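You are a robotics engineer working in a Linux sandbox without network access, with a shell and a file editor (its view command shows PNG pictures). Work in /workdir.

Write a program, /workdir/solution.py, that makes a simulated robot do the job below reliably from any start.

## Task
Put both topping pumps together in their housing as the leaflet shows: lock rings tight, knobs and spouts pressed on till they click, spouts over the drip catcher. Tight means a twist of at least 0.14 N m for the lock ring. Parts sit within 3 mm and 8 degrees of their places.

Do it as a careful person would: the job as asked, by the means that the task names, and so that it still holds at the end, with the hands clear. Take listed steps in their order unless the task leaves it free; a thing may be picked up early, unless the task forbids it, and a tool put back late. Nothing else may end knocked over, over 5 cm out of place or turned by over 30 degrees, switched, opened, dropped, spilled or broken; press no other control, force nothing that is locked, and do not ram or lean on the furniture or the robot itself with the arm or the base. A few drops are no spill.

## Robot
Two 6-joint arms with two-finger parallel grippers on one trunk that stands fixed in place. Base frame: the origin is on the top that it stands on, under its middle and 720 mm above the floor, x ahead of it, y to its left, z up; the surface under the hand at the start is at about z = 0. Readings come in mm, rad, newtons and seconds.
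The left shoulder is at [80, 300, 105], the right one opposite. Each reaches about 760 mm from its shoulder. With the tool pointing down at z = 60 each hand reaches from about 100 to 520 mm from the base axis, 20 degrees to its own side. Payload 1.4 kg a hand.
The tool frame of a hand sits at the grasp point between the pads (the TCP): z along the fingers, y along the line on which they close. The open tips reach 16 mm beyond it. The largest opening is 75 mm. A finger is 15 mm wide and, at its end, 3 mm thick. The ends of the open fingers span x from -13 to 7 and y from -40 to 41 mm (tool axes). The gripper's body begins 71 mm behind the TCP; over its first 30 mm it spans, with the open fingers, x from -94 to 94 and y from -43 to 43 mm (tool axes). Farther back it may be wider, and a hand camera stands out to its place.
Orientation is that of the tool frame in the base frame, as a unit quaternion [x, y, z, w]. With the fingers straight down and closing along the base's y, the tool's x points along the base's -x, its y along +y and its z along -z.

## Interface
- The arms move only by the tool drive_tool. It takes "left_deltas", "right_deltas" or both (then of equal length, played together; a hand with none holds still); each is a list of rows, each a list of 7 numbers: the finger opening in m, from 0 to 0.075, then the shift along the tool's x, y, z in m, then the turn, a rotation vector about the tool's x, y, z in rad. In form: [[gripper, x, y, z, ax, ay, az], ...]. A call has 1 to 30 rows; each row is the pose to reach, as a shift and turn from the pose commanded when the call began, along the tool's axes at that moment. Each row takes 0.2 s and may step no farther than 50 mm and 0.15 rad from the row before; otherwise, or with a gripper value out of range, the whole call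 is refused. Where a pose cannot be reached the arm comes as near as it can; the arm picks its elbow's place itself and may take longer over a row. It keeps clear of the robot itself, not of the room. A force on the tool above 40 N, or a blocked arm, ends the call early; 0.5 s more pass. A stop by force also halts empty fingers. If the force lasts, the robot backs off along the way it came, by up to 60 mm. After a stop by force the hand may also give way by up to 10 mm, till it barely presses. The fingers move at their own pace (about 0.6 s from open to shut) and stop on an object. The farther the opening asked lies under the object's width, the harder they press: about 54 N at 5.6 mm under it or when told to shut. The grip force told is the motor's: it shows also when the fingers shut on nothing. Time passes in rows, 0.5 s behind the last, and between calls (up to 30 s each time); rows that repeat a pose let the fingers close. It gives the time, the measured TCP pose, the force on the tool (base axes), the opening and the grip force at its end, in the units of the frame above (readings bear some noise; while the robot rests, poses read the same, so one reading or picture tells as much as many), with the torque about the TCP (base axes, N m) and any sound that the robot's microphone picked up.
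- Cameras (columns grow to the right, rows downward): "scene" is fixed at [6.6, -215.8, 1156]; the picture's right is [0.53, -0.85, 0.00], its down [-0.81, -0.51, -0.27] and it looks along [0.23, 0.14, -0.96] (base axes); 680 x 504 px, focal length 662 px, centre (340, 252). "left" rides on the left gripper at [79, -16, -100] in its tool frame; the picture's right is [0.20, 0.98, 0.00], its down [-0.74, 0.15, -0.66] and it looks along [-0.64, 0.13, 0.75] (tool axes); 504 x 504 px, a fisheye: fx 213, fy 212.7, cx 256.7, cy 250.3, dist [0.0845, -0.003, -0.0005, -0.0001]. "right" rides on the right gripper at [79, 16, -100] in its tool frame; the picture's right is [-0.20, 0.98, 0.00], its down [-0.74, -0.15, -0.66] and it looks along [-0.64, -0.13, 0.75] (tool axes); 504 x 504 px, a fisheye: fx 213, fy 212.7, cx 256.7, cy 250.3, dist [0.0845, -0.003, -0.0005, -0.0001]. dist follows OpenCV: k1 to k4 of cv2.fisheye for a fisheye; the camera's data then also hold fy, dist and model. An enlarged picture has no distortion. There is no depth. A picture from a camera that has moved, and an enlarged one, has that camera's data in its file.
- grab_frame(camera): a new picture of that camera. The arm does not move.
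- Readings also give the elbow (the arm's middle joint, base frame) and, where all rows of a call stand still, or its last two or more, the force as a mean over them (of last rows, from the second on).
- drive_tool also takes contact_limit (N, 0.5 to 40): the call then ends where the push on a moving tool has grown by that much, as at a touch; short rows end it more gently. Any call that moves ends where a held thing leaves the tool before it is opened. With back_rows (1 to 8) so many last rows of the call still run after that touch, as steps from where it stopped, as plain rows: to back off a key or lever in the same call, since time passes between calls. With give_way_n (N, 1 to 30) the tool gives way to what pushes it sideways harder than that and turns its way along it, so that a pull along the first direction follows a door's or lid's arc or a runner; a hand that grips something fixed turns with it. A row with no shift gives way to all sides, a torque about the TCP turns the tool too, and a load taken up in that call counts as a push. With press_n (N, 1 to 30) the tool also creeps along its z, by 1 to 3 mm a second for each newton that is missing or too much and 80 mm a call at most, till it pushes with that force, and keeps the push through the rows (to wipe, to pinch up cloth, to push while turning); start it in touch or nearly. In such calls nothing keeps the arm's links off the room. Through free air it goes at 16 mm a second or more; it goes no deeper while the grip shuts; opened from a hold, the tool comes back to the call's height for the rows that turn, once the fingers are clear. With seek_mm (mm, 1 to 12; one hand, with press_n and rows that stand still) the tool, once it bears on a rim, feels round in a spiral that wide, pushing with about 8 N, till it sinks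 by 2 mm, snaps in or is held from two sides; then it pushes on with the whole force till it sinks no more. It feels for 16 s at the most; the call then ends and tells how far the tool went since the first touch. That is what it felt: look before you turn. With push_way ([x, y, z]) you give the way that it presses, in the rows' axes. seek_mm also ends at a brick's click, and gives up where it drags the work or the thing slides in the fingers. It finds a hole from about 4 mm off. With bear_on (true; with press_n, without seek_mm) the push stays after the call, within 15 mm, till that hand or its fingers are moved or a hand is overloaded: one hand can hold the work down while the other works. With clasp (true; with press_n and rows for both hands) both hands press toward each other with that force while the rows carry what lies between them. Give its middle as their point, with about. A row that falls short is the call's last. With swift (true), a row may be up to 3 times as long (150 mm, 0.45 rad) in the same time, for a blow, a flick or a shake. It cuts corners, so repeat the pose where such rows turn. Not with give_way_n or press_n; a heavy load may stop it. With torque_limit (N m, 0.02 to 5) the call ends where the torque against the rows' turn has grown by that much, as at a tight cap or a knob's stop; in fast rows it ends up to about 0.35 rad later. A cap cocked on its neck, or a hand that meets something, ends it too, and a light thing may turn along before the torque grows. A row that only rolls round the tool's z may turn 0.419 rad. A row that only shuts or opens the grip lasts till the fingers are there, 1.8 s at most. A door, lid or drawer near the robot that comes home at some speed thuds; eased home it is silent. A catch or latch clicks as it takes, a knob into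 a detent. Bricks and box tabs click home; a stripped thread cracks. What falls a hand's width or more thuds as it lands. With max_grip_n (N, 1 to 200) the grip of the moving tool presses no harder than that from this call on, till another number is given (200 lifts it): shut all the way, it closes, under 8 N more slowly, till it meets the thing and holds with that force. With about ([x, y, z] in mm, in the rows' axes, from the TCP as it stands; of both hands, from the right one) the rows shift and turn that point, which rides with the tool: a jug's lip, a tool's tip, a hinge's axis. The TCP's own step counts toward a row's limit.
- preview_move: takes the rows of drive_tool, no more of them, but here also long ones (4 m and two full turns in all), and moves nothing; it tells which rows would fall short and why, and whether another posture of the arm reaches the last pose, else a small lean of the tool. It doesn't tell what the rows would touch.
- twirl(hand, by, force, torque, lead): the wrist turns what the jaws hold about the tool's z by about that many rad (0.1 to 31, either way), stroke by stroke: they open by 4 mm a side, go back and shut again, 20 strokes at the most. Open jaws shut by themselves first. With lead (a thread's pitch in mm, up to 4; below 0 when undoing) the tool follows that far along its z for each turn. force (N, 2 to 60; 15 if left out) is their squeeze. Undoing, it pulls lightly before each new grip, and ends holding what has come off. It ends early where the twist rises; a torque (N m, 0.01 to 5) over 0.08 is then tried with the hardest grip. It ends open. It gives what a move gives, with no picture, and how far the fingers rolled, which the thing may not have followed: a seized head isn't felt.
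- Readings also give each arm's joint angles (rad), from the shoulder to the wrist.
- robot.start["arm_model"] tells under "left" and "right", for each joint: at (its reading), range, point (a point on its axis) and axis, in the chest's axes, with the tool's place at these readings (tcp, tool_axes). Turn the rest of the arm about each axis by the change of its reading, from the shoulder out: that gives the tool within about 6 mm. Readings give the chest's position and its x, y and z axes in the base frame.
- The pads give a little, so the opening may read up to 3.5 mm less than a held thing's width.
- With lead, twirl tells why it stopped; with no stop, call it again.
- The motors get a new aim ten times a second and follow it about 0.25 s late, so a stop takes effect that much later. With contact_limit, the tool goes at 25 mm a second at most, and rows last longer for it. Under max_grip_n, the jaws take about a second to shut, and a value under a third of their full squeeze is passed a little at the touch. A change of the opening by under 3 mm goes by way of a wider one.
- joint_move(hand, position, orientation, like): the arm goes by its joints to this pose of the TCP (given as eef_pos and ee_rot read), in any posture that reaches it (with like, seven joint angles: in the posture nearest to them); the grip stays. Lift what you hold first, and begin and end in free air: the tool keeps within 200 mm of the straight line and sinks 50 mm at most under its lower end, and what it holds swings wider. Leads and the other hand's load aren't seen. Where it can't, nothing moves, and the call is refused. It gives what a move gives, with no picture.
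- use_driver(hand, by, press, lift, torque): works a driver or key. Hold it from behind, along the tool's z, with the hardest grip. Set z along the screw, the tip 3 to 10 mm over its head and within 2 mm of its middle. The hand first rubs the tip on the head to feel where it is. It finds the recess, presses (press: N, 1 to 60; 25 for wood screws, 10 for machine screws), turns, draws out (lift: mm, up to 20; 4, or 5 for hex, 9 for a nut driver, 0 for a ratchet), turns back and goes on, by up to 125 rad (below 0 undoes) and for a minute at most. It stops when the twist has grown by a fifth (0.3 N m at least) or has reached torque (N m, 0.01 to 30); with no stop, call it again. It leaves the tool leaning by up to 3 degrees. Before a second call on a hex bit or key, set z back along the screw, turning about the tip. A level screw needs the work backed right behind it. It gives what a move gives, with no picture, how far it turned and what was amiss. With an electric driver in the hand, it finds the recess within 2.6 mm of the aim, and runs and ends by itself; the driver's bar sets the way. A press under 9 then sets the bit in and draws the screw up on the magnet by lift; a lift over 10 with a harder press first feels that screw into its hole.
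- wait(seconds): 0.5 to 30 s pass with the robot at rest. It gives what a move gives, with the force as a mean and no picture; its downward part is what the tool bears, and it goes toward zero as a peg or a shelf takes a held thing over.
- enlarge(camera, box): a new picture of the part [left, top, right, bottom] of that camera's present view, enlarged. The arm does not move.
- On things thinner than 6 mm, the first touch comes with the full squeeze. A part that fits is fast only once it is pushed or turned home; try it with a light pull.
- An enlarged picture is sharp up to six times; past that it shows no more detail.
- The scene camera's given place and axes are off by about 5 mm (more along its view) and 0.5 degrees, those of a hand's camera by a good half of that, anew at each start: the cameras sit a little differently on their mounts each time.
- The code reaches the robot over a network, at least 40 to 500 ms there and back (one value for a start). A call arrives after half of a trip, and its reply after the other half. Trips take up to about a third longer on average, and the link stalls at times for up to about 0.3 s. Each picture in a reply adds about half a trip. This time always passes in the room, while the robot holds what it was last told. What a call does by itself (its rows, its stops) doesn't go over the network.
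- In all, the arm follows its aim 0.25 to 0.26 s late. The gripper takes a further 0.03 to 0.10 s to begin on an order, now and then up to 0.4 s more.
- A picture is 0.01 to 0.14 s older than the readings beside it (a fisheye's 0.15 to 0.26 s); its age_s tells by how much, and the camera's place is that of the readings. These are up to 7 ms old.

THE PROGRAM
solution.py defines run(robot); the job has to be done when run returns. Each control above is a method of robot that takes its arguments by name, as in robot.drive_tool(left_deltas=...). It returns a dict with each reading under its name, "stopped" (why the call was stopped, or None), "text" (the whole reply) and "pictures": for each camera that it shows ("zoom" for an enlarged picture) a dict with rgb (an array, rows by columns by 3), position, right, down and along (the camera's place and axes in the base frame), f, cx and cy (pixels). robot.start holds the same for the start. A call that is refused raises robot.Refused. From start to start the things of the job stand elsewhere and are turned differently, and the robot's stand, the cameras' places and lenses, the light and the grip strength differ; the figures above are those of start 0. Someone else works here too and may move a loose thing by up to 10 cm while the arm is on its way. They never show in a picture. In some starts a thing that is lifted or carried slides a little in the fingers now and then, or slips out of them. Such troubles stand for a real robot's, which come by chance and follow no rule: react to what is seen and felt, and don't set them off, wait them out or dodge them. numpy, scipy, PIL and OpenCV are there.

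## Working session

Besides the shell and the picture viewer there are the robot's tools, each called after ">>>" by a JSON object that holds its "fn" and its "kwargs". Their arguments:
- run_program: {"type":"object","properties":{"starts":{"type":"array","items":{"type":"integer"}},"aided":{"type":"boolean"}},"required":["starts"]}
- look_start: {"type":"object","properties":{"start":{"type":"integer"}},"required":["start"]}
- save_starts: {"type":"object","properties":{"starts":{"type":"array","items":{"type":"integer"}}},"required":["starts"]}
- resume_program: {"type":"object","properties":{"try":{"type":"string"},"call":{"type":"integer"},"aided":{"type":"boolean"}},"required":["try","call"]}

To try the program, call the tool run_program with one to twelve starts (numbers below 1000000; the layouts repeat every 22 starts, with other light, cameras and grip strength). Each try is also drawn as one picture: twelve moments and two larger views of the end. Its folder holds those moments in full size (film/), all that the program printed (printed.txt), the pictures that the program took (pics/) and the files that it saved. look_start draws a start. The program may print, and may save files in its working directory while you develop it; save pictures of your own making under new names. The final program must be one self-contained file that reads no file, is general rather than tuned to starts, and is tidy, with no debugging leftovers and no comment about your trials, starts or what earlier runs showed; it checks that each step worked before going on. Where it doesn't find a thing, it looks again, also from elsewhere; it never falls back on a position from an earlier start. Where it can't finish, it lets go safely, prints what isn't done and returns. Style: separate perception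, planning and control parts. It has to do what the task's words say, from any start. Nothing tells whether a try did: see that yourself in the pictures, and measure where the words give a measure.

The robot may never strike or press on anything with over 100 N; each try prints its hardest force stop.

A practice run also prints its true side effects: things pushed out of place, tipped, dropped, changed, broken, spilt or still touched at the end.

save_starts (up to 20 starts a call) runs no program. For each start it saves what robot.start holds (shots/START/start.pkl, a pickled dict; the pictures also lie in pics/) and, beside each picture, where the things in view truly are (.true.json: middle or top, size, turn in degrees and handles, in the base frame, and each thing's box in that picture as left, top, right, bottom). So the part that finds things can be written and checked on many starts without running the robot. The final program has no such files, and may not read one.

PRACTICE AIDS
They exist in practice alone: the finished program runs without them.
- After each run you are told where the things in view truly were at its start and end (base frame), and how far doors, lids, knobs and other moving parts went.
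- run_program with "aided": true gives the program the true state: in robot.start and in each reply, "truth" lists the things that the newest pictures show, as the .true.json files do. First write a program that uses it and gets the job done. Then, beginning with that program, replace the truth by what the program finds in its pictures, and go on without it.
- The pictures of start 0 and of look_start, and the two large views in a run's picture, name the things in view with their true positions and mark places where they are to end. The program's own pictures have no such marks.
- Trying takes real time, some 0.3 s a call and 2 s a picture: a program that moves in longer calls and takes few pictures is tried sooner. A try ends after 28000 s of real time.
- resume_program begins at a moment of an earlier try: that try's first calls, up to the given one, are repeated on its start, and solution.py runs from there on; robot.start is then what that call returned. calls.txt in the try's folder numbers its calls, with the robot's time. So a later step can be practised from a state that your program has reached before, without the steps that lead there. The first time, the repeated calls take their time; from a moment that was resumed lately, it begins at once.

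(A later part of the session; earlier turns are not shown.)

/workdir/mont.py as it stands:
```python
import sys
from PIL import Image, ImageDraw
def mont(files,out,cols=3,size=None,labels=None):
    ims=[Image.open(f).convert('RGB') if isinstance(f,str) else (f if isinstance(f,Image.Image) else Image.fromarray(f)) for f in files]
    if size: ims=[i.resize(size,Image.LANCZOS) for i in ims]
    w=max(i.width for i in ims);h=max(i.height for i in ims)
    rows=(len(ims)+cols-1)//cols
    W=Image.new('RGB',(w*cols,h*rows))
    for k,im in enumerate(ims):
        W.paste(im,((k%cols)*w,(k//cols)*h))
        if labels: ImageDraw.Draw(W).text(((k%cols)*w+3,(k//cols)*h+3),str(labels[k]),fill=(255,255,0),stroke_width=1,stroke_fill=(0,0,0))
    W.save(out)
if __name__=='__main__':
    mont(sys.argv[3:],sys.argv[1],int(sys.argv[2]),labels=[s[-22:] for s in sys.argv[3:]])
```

```bash
cd /workdir; ls -R runs/003_start9; cat runs/003_start9/calls.txt; head -c 6000 runs/003_start9/printed.txt; python3 mont.py /tmp/m.png 3 runs/003_start9/pics/*zoom.png
```

```text
runs/003_start9:
calls.txt
film
film.png
pics
printed.txt
solution.py

runs/003_start9/film:
00_0s.png
01_0s.png
02_0s.png
03_0s.png
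04_0s.png
05_0s.png
06_4s.png
07_4s.png
08_4s.png
09_4s.png
10_4s.png
11_4s.png

runs/003_start9/pics:
000_left.json
000_left.png
000_right.json
000_right.png
000_scene.json
000_scene.png
001_zoom.json
001_zoom.png
002_zoom.json
002_zoom.png
003_zoom.json
003_zoom.png
004_zoom.json
004_zoom.png
005_zoom.json
005_zoom.png
006_zoom.json
006_zoom.png
007_zoom.json
007_zoom.png
008_zoom.json
008_zoom.png
009_zoom.json
009_zoom.png
010_zoom.json
010_zoom.png
011_zoom.json
011_zoom.png
012_zoom.json
012_zoom.png
013_zoom.json
013_zoom.png
1 0.1 s enlarge
2 0.4 s enlarge
3 0.6 s enlarge
4 0.9 s enlarge
5 1.2 s enlarge
6 1.5 s enlarge
7 1.7 s enlarge
8 2.0 s enlarge
9 2.3 s enlarge
10 2.6 s enlarge
11 2.9 s enlarge
12 3.1 s enlarge
13 3.4 s enlarge
dict_keys(['stopped', 'text', 'time_s', 'left_eef_pos', 'left_ee_rot', 'left_ft_force', 'left_ft_torque', 'left_width', 'left_grasp_force', 'left_joint angles', 'left_elbow', 'right_eef_pos', 'right_ee_rot', 'right_ft_force', 'right_ft_torque', 'right_width', 'right_grasp_force', 'right_joint angles', 'right_elbow', 'chest position', 'chest axes', 'truth', 'pictures', 'arm_model'])
[{'name': 'pump housing', 'centre': [303.0, -225.0, 41.0], 'size': [200.0, 198.0, 82.0], 'yaw': -90.0, 'tilt': 0, 'foot_top_z': [0.0, 82.0]}, {'name': 'drip catcher', 'centre': [278.0, -652.0, 10.0], 'size': [180.0, 52.0, 19.0], 'yaw': -175.0, 'tilt': 0, 'foot_top_z': [0.0, 19.0]}, {'name': 'pump jar', 'centre': [413.0, 72.0, 58.0], 'size': [58.0, 110.0, 100.0], 'yaw': -90.0, 'tilt': 0, 'foot_top_z': [8.0, 108.0]}, {'name': 'pump body', 'centre': [346.0, 190.0, 57.0], 'size': [62.0, 114.0, 114.0], 'yaw': -81.0, 'tilt': 0, 'foot_top_z': [0.0, 114.0]}, {'name': 'valve ball', 'centre': [442.0, -130.0, 8.0], 'size': [16.0, 16.0, 16.0], 'yaw': -124.0, 'tilt': 0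, 'foot_top_z': [0.0, 16.0]}, {'name': 'return spring', 'centre': [243.0, 82.0, 43.0], 'size': [24.0, 23.0, 70.0], 'yaw': 0.0, 'tilt': 0, 'foot_top_z': [8.0, 78.0]}, {'name': 'plunger', 'centre': [465.0, 204.0, 42.0], 'size': [25.0, 25.0, 84.0], 'yaw': -16.0, 'tilt': 0, 'foot_top_z': [0.0, 84.0]}, {'name': 'pump jar', 'centre': [413.0, -522.0, 58.0], 'size': [58.0, 110.0, 100.0], 'yaw': -90.0, 'tilt': 0, 'foot_top_z': [8.0, 108.0]}, {'name': 'pump body', 'centre': [373.0, -413.0, 65.0], 'size': [62.0, 114.0, 114.0], 'yaw': 11.0, 'tilt': 0, 'foot_top_z': [8.0, 122.0]}, {'name': 'valve ball', 'centre': [158.0, -378.0, 8.0], 'size': [16.0, 16.0, 16.0], 'yaw': 162.0, 'tilt': 0, 'foot_top_z': [0.0, 16.0]}, {'name': 'return spring', 'centre': [18.0, -465.0, 35.0], 'size': [24.0, 23.0, 70.0], 'yaw': 177.0, 'tilt': 0, 'foot_top_z': [0.0, 70.0]}, {'name': 'plunger', 'centre': [485.0, -619.0, 42.0], 'size': [25.0, 25.0, 84.0], 'yaw': 166.0, 'tilt': 0, 'foot_top_z': [0.0, 84.0]}, {'name': 'lock ring', 'centre': [384.0, -12.0, 17.0], 'size': [47.0, 47.0, 18.0], 'yaw': 71.0, 'tilt': 0, 'foot_top_z': [8.0, 26.0]}, {'name': 'pump knob', 'centre': [532.0, 108.0, 13.0], 'size': [36.0, 36.0, 26.0], 'yaw': 9.0, 'tilt': 0, 'foot_top_z': [0.0, 26.0]}, {'name': 'spout', 'centre': [133.0, -75.0, 8.0], 'size': [17.0, 79.0, 55.0], 'yaw': 168.0, 'tilt': 96, 'foot_top_z': [-3.0, 19.0]}, {'name': 'lock ring', 'centre': [59.0, -125.0, 9.0], 'size': [47.0, 47.0, 18.0], 'yaw': -128.0, 'tilt': 0, 'foot_top_z': [0.0, 18.0]}]
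0.8318212032318115 1.94 times; it has an f, cx and cy of its own {'position': array([-121.4,  248.1,  969.2]), 'right': array([-0.6967, -0.7174,  0.    ]), 'down': array([-0.578 ,  0.5613, -0.5923]), 'along': array([ 0.4249, -0.4126, -0.8057]), 'f': 1305.6, 'cx': 495.1, 'cy': 488.5, 'age_s': 0.063, 'rgb': (504, 680, 3)}
1.5395174026489258 5.60 times; it has an f, cx and cy of its own {'position': array([-121.4,  248.1,  969.2]), 'right': array([-0.6967, -0.7174,  0.    ]), 'down': array([-0.578 ,  0.5613, -0.5923]), 'along': array([ 0.4249, -0.4126, -0.8057]), 'f': 3771.8, 'cx': 1236.0, 'cy': 963.2, 'age_s': 0.066, 'rgb': (504, 680, 3)}
2.2225449085235596 5.60 times; it has an f, cx and cy of its own {'position': array([-121.4,  248.1,  969.2]), 'right': array([-0.6967, -0.7174,  0.    ]), 'down': array([-0.578 ,  0.5613, -0.5923]), 'along': array([ 0.4249, -0.4126, -0.8057]), 'f': 3771.8, 'cx': 900.0, 'cy': 1103.2, 'age_s': 0.059, 'rgb': (504, 680, 3)}
2.8389477729797363 5.60 times; it has an f, cx and cy of its own {'position': array([-121.4,  248.1,  969.2]), 'right': array([-0.6967, -0.7174,  0.    ]), 'down': array([-0.578 ,  0.5613, -0.5923]), 'along': array([ 0.4249, -0.4126, -0.8057]), 'f': 3771.8, 'cx': 620.0, 'cy': 1243.2, 'age_s': 0.083, 'rgb': (504, 680, 3)}
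3.5176727771759033 5.60 times; it has an f, cx and cy of its own {'position': array([-121.4,  248.1,  969.2]), 'right': array([-0.6967, -0.7174,  0.    ]), 'down': array([-0.578 ,  0.5613, -0.5923]), 'along': array([ 0.4249, -0.4126, -0.8057]), 'f': 3771.8, 'cx': 396.0, 'cy': 1355.2, 'age_s': 0.076, 'rgb': (504, 680, 3)}
4.1880857944488525 5.60 times; it has an f, cx and cy of its own {'position': array([-121.4,  248.1,  969.2]), 'right': array([-0.6967, -0.7174,  0.    ]), 'down': array([-0.578 ,  0.5613, -0.5923]), 'along': array([ 0.4249, -0.4126, -0.8057]), 'f': 3771.8, 'cx': 1068.0, 'cy': 655.2, 'age_s': 0.099, 'rgb': (504, 680, 3)}
4.821393013000488 5.60 times; it has an f, cx and cy of its own {'position': array([-121.4,  248.1,  969.2]), 'right': array([-0.6967, -0.7174,  0.    ]), 'down': array([-0.578 ,  0.5613, -0.5923]), 'along': array([ 0.4249, -0.4126, -0.8057]), 'f': 3771.8, 'cx': 788.0, 'cy': 795.2, 'age_s': 0.092, 'rgb': (504, 680, 3)}
5.477801084518433 5.60 times; it has an f, cx and cy of its own {'position': array([-121.4,  248.1,  969.2]), 'right': array([-0.6967, -0.7174,  0.    ]), 'down': array([-0.578 ,  0.5613, -0.5923]), 'along': array([ 0.4249, -0.4126, -0.8057]), 'f': 3771.8, 'cx': 508.0, 'cy': 963.2, 'age_s': 0.086, 'rgb': (504, 680, 3)}
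6.190598011016846 5.60 times; it has an f, cx and cy of its own {'position': array([-121.4,  248.1,  969.2]), 'right': array([-0.6967, -0.7174,  0.    ]), 'down': array([-0.578 ,  0.5613, -0.5923]), 'along': array([ 0.4249, -0.4126, -0.8057]), 'f': 3771.8, 'cx': 284.0, 'cy': 1131.2, 'age_s': 0.099, 'rgb': (504, 680, 3)}
6.864837169647217 5.60 times; it has an f, cx and cy of its own {'position': array([-121.4,  248.1,  969.2]), 'right': array([-0.6967, -0.7174,  0.    ]), 'down': array([-0.578 ,  0.5613, -0.5923]), 'along': array([ 0.4249, -0.4126, -0.8057]), 'f': 3771.8, 'cx': 956.0, 'cy': 431.2, 'age_s': 0.112, 'rgb': (504, 680, 3)}
7.582007169723511 5.60 times; it has an f, cx and cy of its own {'position': array([-121.4,  248.1,  969.2]), 'right': array([-0.6967, -0.7174,  0.    ]), 'down': array([-0.578 ,  0.5613, -0.5923]), 'along': arr
```

View /tmp/m.png

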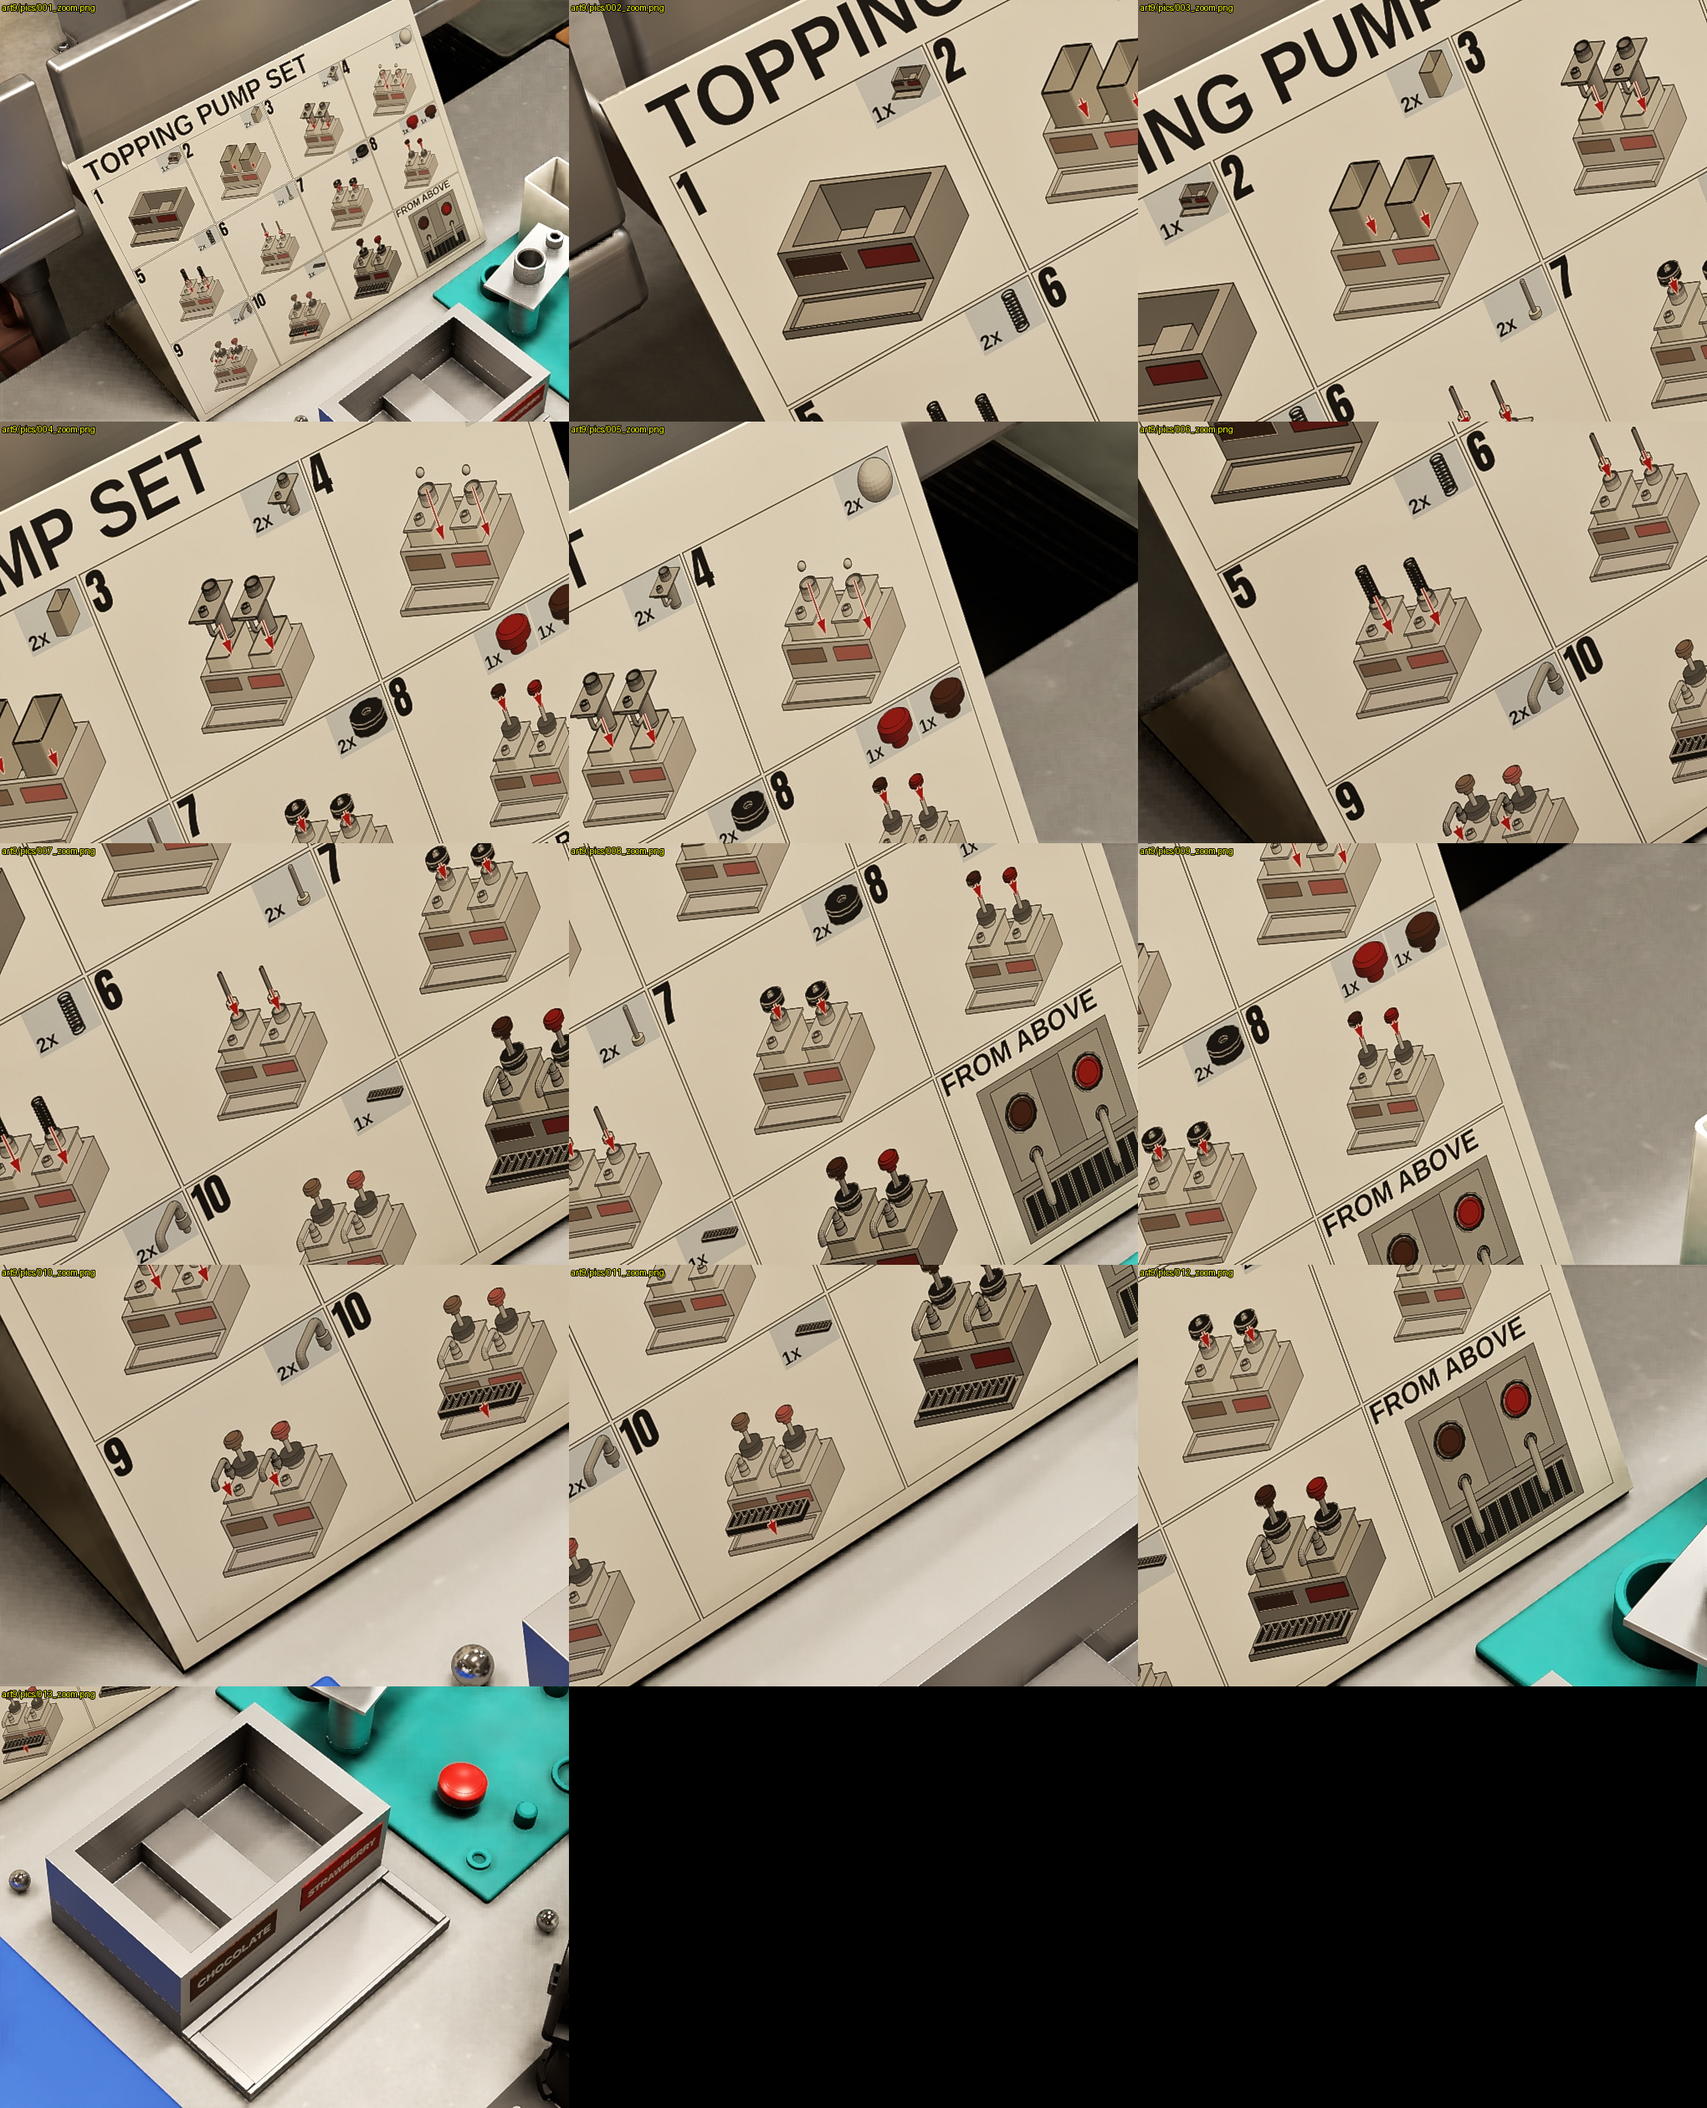

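View /workdir/runs/003_start9/film.png

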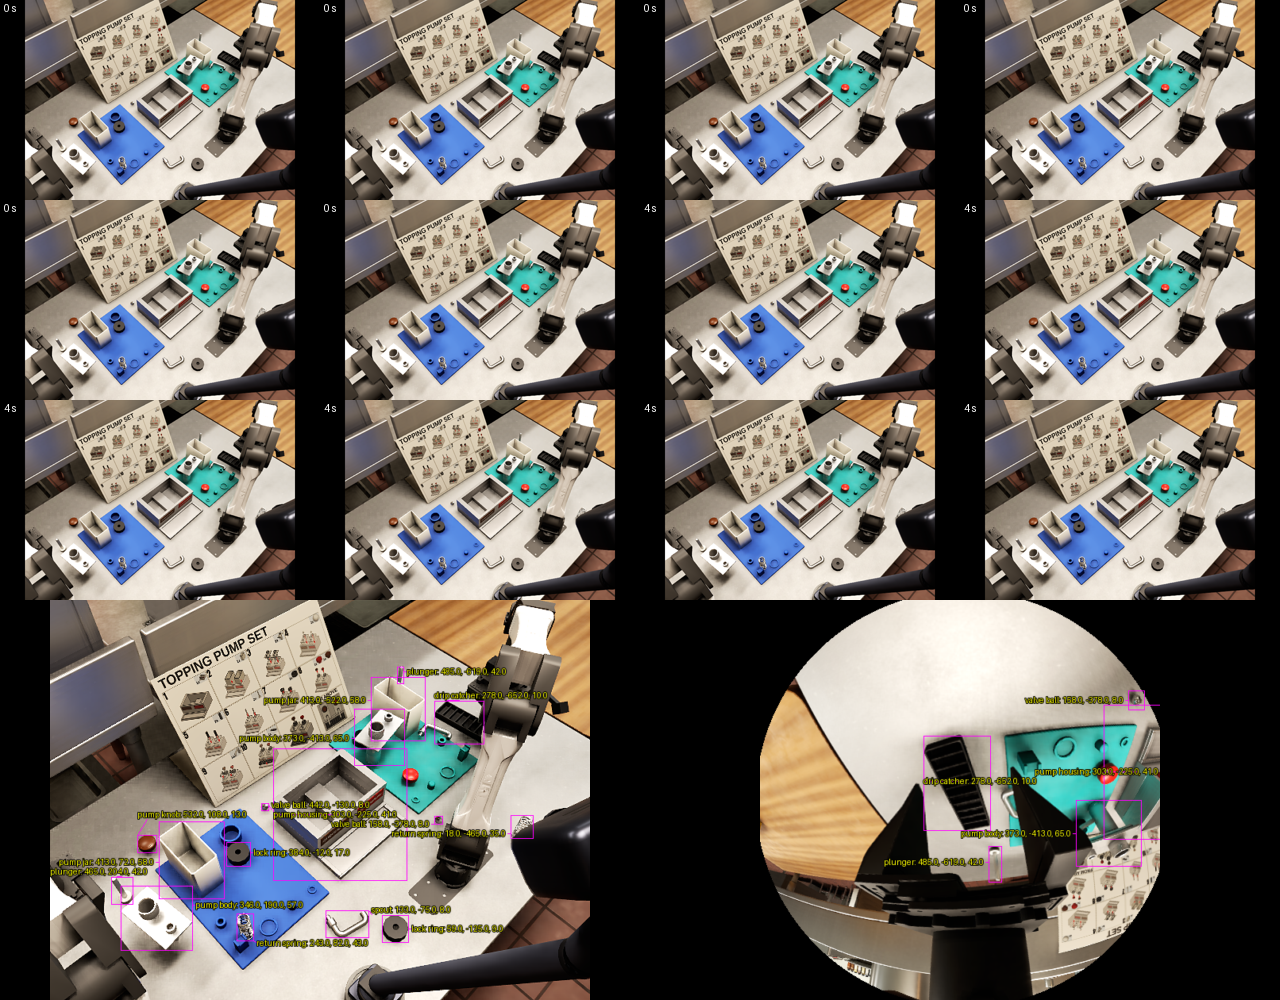

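```bash
cd /workdir; cat > layouts.py <<'E'
import json,glob,numpy as np,os,pickle
def load():
    L={}
    for d in glob.glob('/workdir/shots/*'):
        i=int(d.split('/')[-1])
        for f in glob.glob(d+'/pics/*.true.json'):
            for t in json.load(open(f))['things']:
                l=L.setdefault(i%22,[])
                if not any(t['name']==u['name'] and np.linalg.norm(np.subtract(t['centre'],u['centre']))<12 for u in l): l.append(t)
    return L
if __name__=='__main__':
    L=load()
    sh={'pump housing':'H','drip catcher':'C','pump jar':'J','pump body':'B','valve ball':'o','return spring':'S','plunger':'P','lock ring':'R','pump knob':'K','spout':'T'}
    for i in sorted(L):
        l=sorted(L[i],key=lambda t:list(sh).index(t['name']) if t['name'] in sh else 99)
        s=pickle.load(open(f'shots/{i if i!=2 else 24}/start.pkl','rb'))
        print(i,len(l),' '.join(f"{sh.get(t['name'],t['name'])}({t['centre'][0]:.0f},{t['centre'][1]:.0f},{t['centre'][2]:.0f}"+(f" y{t['yaw']:.0f}" if t['name'] in('pump housing',) else '')+(f" T{t['tilt']}" if t['tilt'] and t['name']!='valve ball' else '')+')' for t in l), '|',np.round(s['left_eef_pos']),np.round(s['right_eef_pos']))
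E
python3 layouts.py
```

```text
0 16 H(303,-25,41 y-90) C(252,-493,10) J(433,378,55 T5) J(418,-366,58) B(371,237,65) B(387,-208,65) o(266,233,16) o(512,-180,8) S(464,7,35) S(92,26,35) P(280,187,50) P(282,-207,50) R(70,130,9) R(181,-359,14 T12) K(453,70,13) T(184,233,9 T78) | [398. 296. 126.] [ 399. -298.  126.]
1 17 H(303,-125,41 y-90) C(468,-621,10) J(470,224,58) J(441,-456,58) B(462,37,65) B(408,-324,64 T7) o(132,-314,8) S(88,-77,35) S(355,-540,35) P(242,108,50) P(70,-414,42) R(140,92,9) R(179,-555,9) K(317,206,22 T4) K(42,-168,13) T(302,314,8 T96) T(138,-150,8 T96) | [396. 297. 122.] [ 396. -302.  126.]
2 16 H(303,175,41 y-90) C(385,-253,10) J(380,571,55 T5) J(406,-132,58) B(413,372,65) B(413,-22,65) o(105,484,8) o(245,-173,16) S(503,573,35) S(471,79,11 T90) P(134,363,42) P(147,306,42) R(294,321,17) K(116,588,13) K(211,-6,21) T(311,545,8 T96) | [188. 626. 111.] [ 398. -297.  120.]
3 16 H(253,-175,41 y-90) C(185,-627,10) J(316,143,58) J(363,-472,58) B(363,22,65) B(363,-372,65) o(311,241,8) o(375,-558,8) S(115,-58,35) S(403,-619,35) P(396,-157,42) P(250,-365,50) R(403,-62,13 T11) R(-13,-153,9) K(213,-38,21) T(161,179,11 T98) | [398. 297. 114.] [ 398. -297.  122.]
4 16 H(325,-212,41 y-94) C(364,-765,10) J(384,79,58) J(583,-566,50) B(413,-28,65) B(413,-422,65) o(66,-161,8) S(350,169,35) S(242,-398,43) P(84,-48,42) P(374,-485,50) R(90,54,9) R(375,-665,9) K(402,176,13) K(475,-342,13) T(200,76,17 T126) | [398. 297. 103.] [ 187. -628.  122.]
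5 17 H(305,-206,41 y89) C(391,-673,10) J(420,149,56 T6) J(413,-522,58) B(458,-193,57) B(413,-422,65) o(136,121,8) o(143,-297,8) S(182,171,35) S(393,-332,35) P(127,54,42) P(287,-524,50) R(279,1,17) R(324,-350,15 T15) K(374,-4,21) K(143,-484,13) T(278,176,8 T96) | [396. 297. 114.] [ 398. -297.  121.]
6 16 H(303,-225,41 y-90) C(222,-738,10) J(413,72,58) J(474,-551,58) B(413,-28,65) B(413,-422,65) o(304,-13,16) o(341,-557,16) S(145,-102,35) S(350,-617,35) P(93,-27,42) P(145,-381,42) R(347,189,9) R(259,-459,17) K(454,-178,13) T(221,59,14 T90) | [396. 297. 114.] [ 187. -628.  120.]
7 16 H(287,184,41 y93) C(516,-274,10) J(334,592,50) J(518,-116,55 T5) B(270,355,65) B(387,-27,65) o(524,529,8) o(434,243,8) S(375,491,43) S(247,39,43) P(99,191,42) P(189,-229,42) R(116,470,9) R(349,-150,17) K(230,580,13 T180) T(195,603,8 T96) | [394. 297. 112.] [ 399. -297.  122.]
8 16 H(319,-223,41 y-10) C(322,-735,10) J(497,101,56 T17) J(496,-542,56 T6) B(381,-22,65) B(413,-422,65) o(145,135,8) o(6,-463,8) S(264,184,35) S(105,-88,35) P(514,-73,36 T49) P(69,-638,42) R(330,182,9) R(180,-486,14 T12) K(298,-42,21) T(255,91,16 T96) | [398. 297. 114.] [ 398. -297.  120.]
9 16 H(303,-225,41 y-90) C(278,-652,10) J(413,72,58) J(413,-522,58) B(346,190,57) B(373,-413,65) o(442,-130,8) o(158,-378,8) S(243,82,43) S(18,-465,35) P(465,204,42) P(485,-619,42) R(384,-12,17) R(59,-125,9) K(532,108,13) T(133,-75,8 T96) | [397. 297. 114.] [ 187. -627.  122.]
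10 17 H(322,75,41 y-90) C(324,-409,10) J(450,396,58) J(522,-277,55 T6) B(421,264,65 T4) B(334,-129,65) o(307,473,8) o(189,-80,8) S(305,267,43) S(87,-55,35) P(224,466,42) P(479,-59,42) R(152,426,9) R(145,98,9) K(158,284,13) K(47,-167,13) T(280,379,16 T96) | [396. 297. 127.] [ 398. -297.  123.]
11 16 H(303,-125,41 y-90) C(317,-628,10) J(372,223,58) J(387,-460,58) B(517,261,57) B(542,-435,57) o(65,-99,8) o(144,-25,8) S(453,-122,35) S(384,-286,43) P(287,68,50) P(126,-290,9 T96) R(450,-43,9) R(448,-195,9) K(103,83,13) T(381,73,16 T96) | [399. 297. 123.] [ 398. -297.  120.]
12 17 H(179,-133,41 y-88) C(269,-582,10) J(361,239,57 T8) J(523,-484,54 T10) B(383,76,65) B(394,-328,65) o(556,227,8) o(408,-142,8) S(322,-149,35) S(163,150,11 T90) P(142,215,9 T96) P(441,-478,50) R(120,112,9) R(382,-435,17) K(324,-40,13) K(354,-214,13) T(431,247,13 T98) | [395. 297. 137.] [ 388. -221.  120.]
13 16 H(306,-66,41 y-96) C(140,-557,10) J(446,294,55 T13) J(401,-426,58) B(-17,140,57) B(363,-272,65) o(318,-211,16) S(90,46,35) S(299,-389,43) P(283,155,50) P(132,-65,42) R(343,91,17) R(245,-303,17) K(255,400,13) K(295,-466,13) T(251,307,12 T98) | [398. 297. 124.] [ 305. -297.  128.]
14 18 H(298,70,41 y171) C(172,-400,10) J(233,494,50) J(531,-242,50) B(413,272,65) B(413,-122,65) o(149,210,8) o(450,148,8) S(447,46,35) S(145,71,35) P(295,304,50) P(455,-3,42) R(489,376,14 T14) R(296,-102,17) K(126,424,13) K(353,-266,21) T(246,336,16 T96) T(145,-108,8 T96) | [397. 297. 132.] [ 397. -297.  121.]
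15 16 H(382,55,41 y-89) C(281,-330,10) J(372,464,56 T6) J(451,-229,58) B(254,281,65) B(413,-122,65) o(238,219,16) o(120,227,8) S(270,433,43) S(65,-132,35) P(229,110,42) P(124,-40,42) R(577,410,9) R(273,-204,17) K(452,192,13) T(165,467,9 T85) | [397. 297. 128.] [ 397. -297.  127.]
16 16 H(303,-225,41 y-90) C(400,-673,10) J(497,124,56 T7) J(517,-508,54 T6) B(513,-2,36 T55) B(393,-410,65) o(333,-558,16) S(145,59,35) S(52,-488,35) P(198,175,42) P(242,-629,42) R(314,191,9) R(124,-529,9) K(109,-4,13) K(234,-458,21) T(330,78,16 T96) | [397. 297. 114.] [ 187. -627.  120.]
17 16 H(389,-39,41 y87) C(359,-503,10) J(471,353,56 T6) J(412,-323,58) B(427,173,65) B(413,-222,65) o(314,288,16) S(-12,242,35) S(61,-171,35) P(343,383,42) P(89,-83,42) R(236,0,9) R(296,-202,17) K(373,318,21) K(222,-556,13) T(217,357,13 T90) | [399. 297. 118.] [ 398. -297.  112.]
18 16 H(302,-232,41 y-90) C(386,-720,10) J(465,152,56 T16) J(507,-527,55 T6) B(453,-10,65) B(69,-595,26 T80) o(129,75,8) o(393,-450,16) S(456,-177,35) S(-8,-519,11 T90) P(333,114,50) P(156,-386,42) R(367,25,17) R(455,-234,9) K(438,-123,13) T(273,66,16 T96) | [398. 297. 104.] [ 187. -628.  119.]
19 16 H(388,-228,41 y7) C(306,-726,10) J(413,72,58) J(386,-577,58) B(384,191,57) B(413,-422,65) o(85,-432,8) S(133,149,35) S(196,-230,35) P(209,-137,42) P(601,-553,42) R(250,197,9) R(33,-461,9) K(136,29,13 T180) K(158,-545,13) T(449,-36,18 T18) | [398. 297. 127.] [ 399. -297.  127.]
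20 16 H(303,25,41 y-90) C(247,-415,10) J(435,413,55 T6) J(495,-339,56 T7) B(413,222,65) B(424,-131,65) o(138,113,8) o(569,-244,8) S(209,421,35) S(467,13,35) P(362,315,50) P(23,-144,42) R(311,489,9) R(195,-119,14 T14) K(253,289,21) T(298,161,14 T98) | [398. 297. 114.] [ 398. -297.  121.]
21 16 H(317,169,41 y-89) C(375,-314,10) J(377,537,58 T8) J(452,-149,58) B(413,372,65) B(418,-27,65) o(119,88,8) o(62,180,8) S(451,270,11 T90) S(68,110,35) P(238,567,42) P(344,-113,50) R(129,521,9) R(260,-175,17) K(277,337,21) T(239,401,16 T96) | [396. 297. 110.] [ 398. -297.  119.]
```

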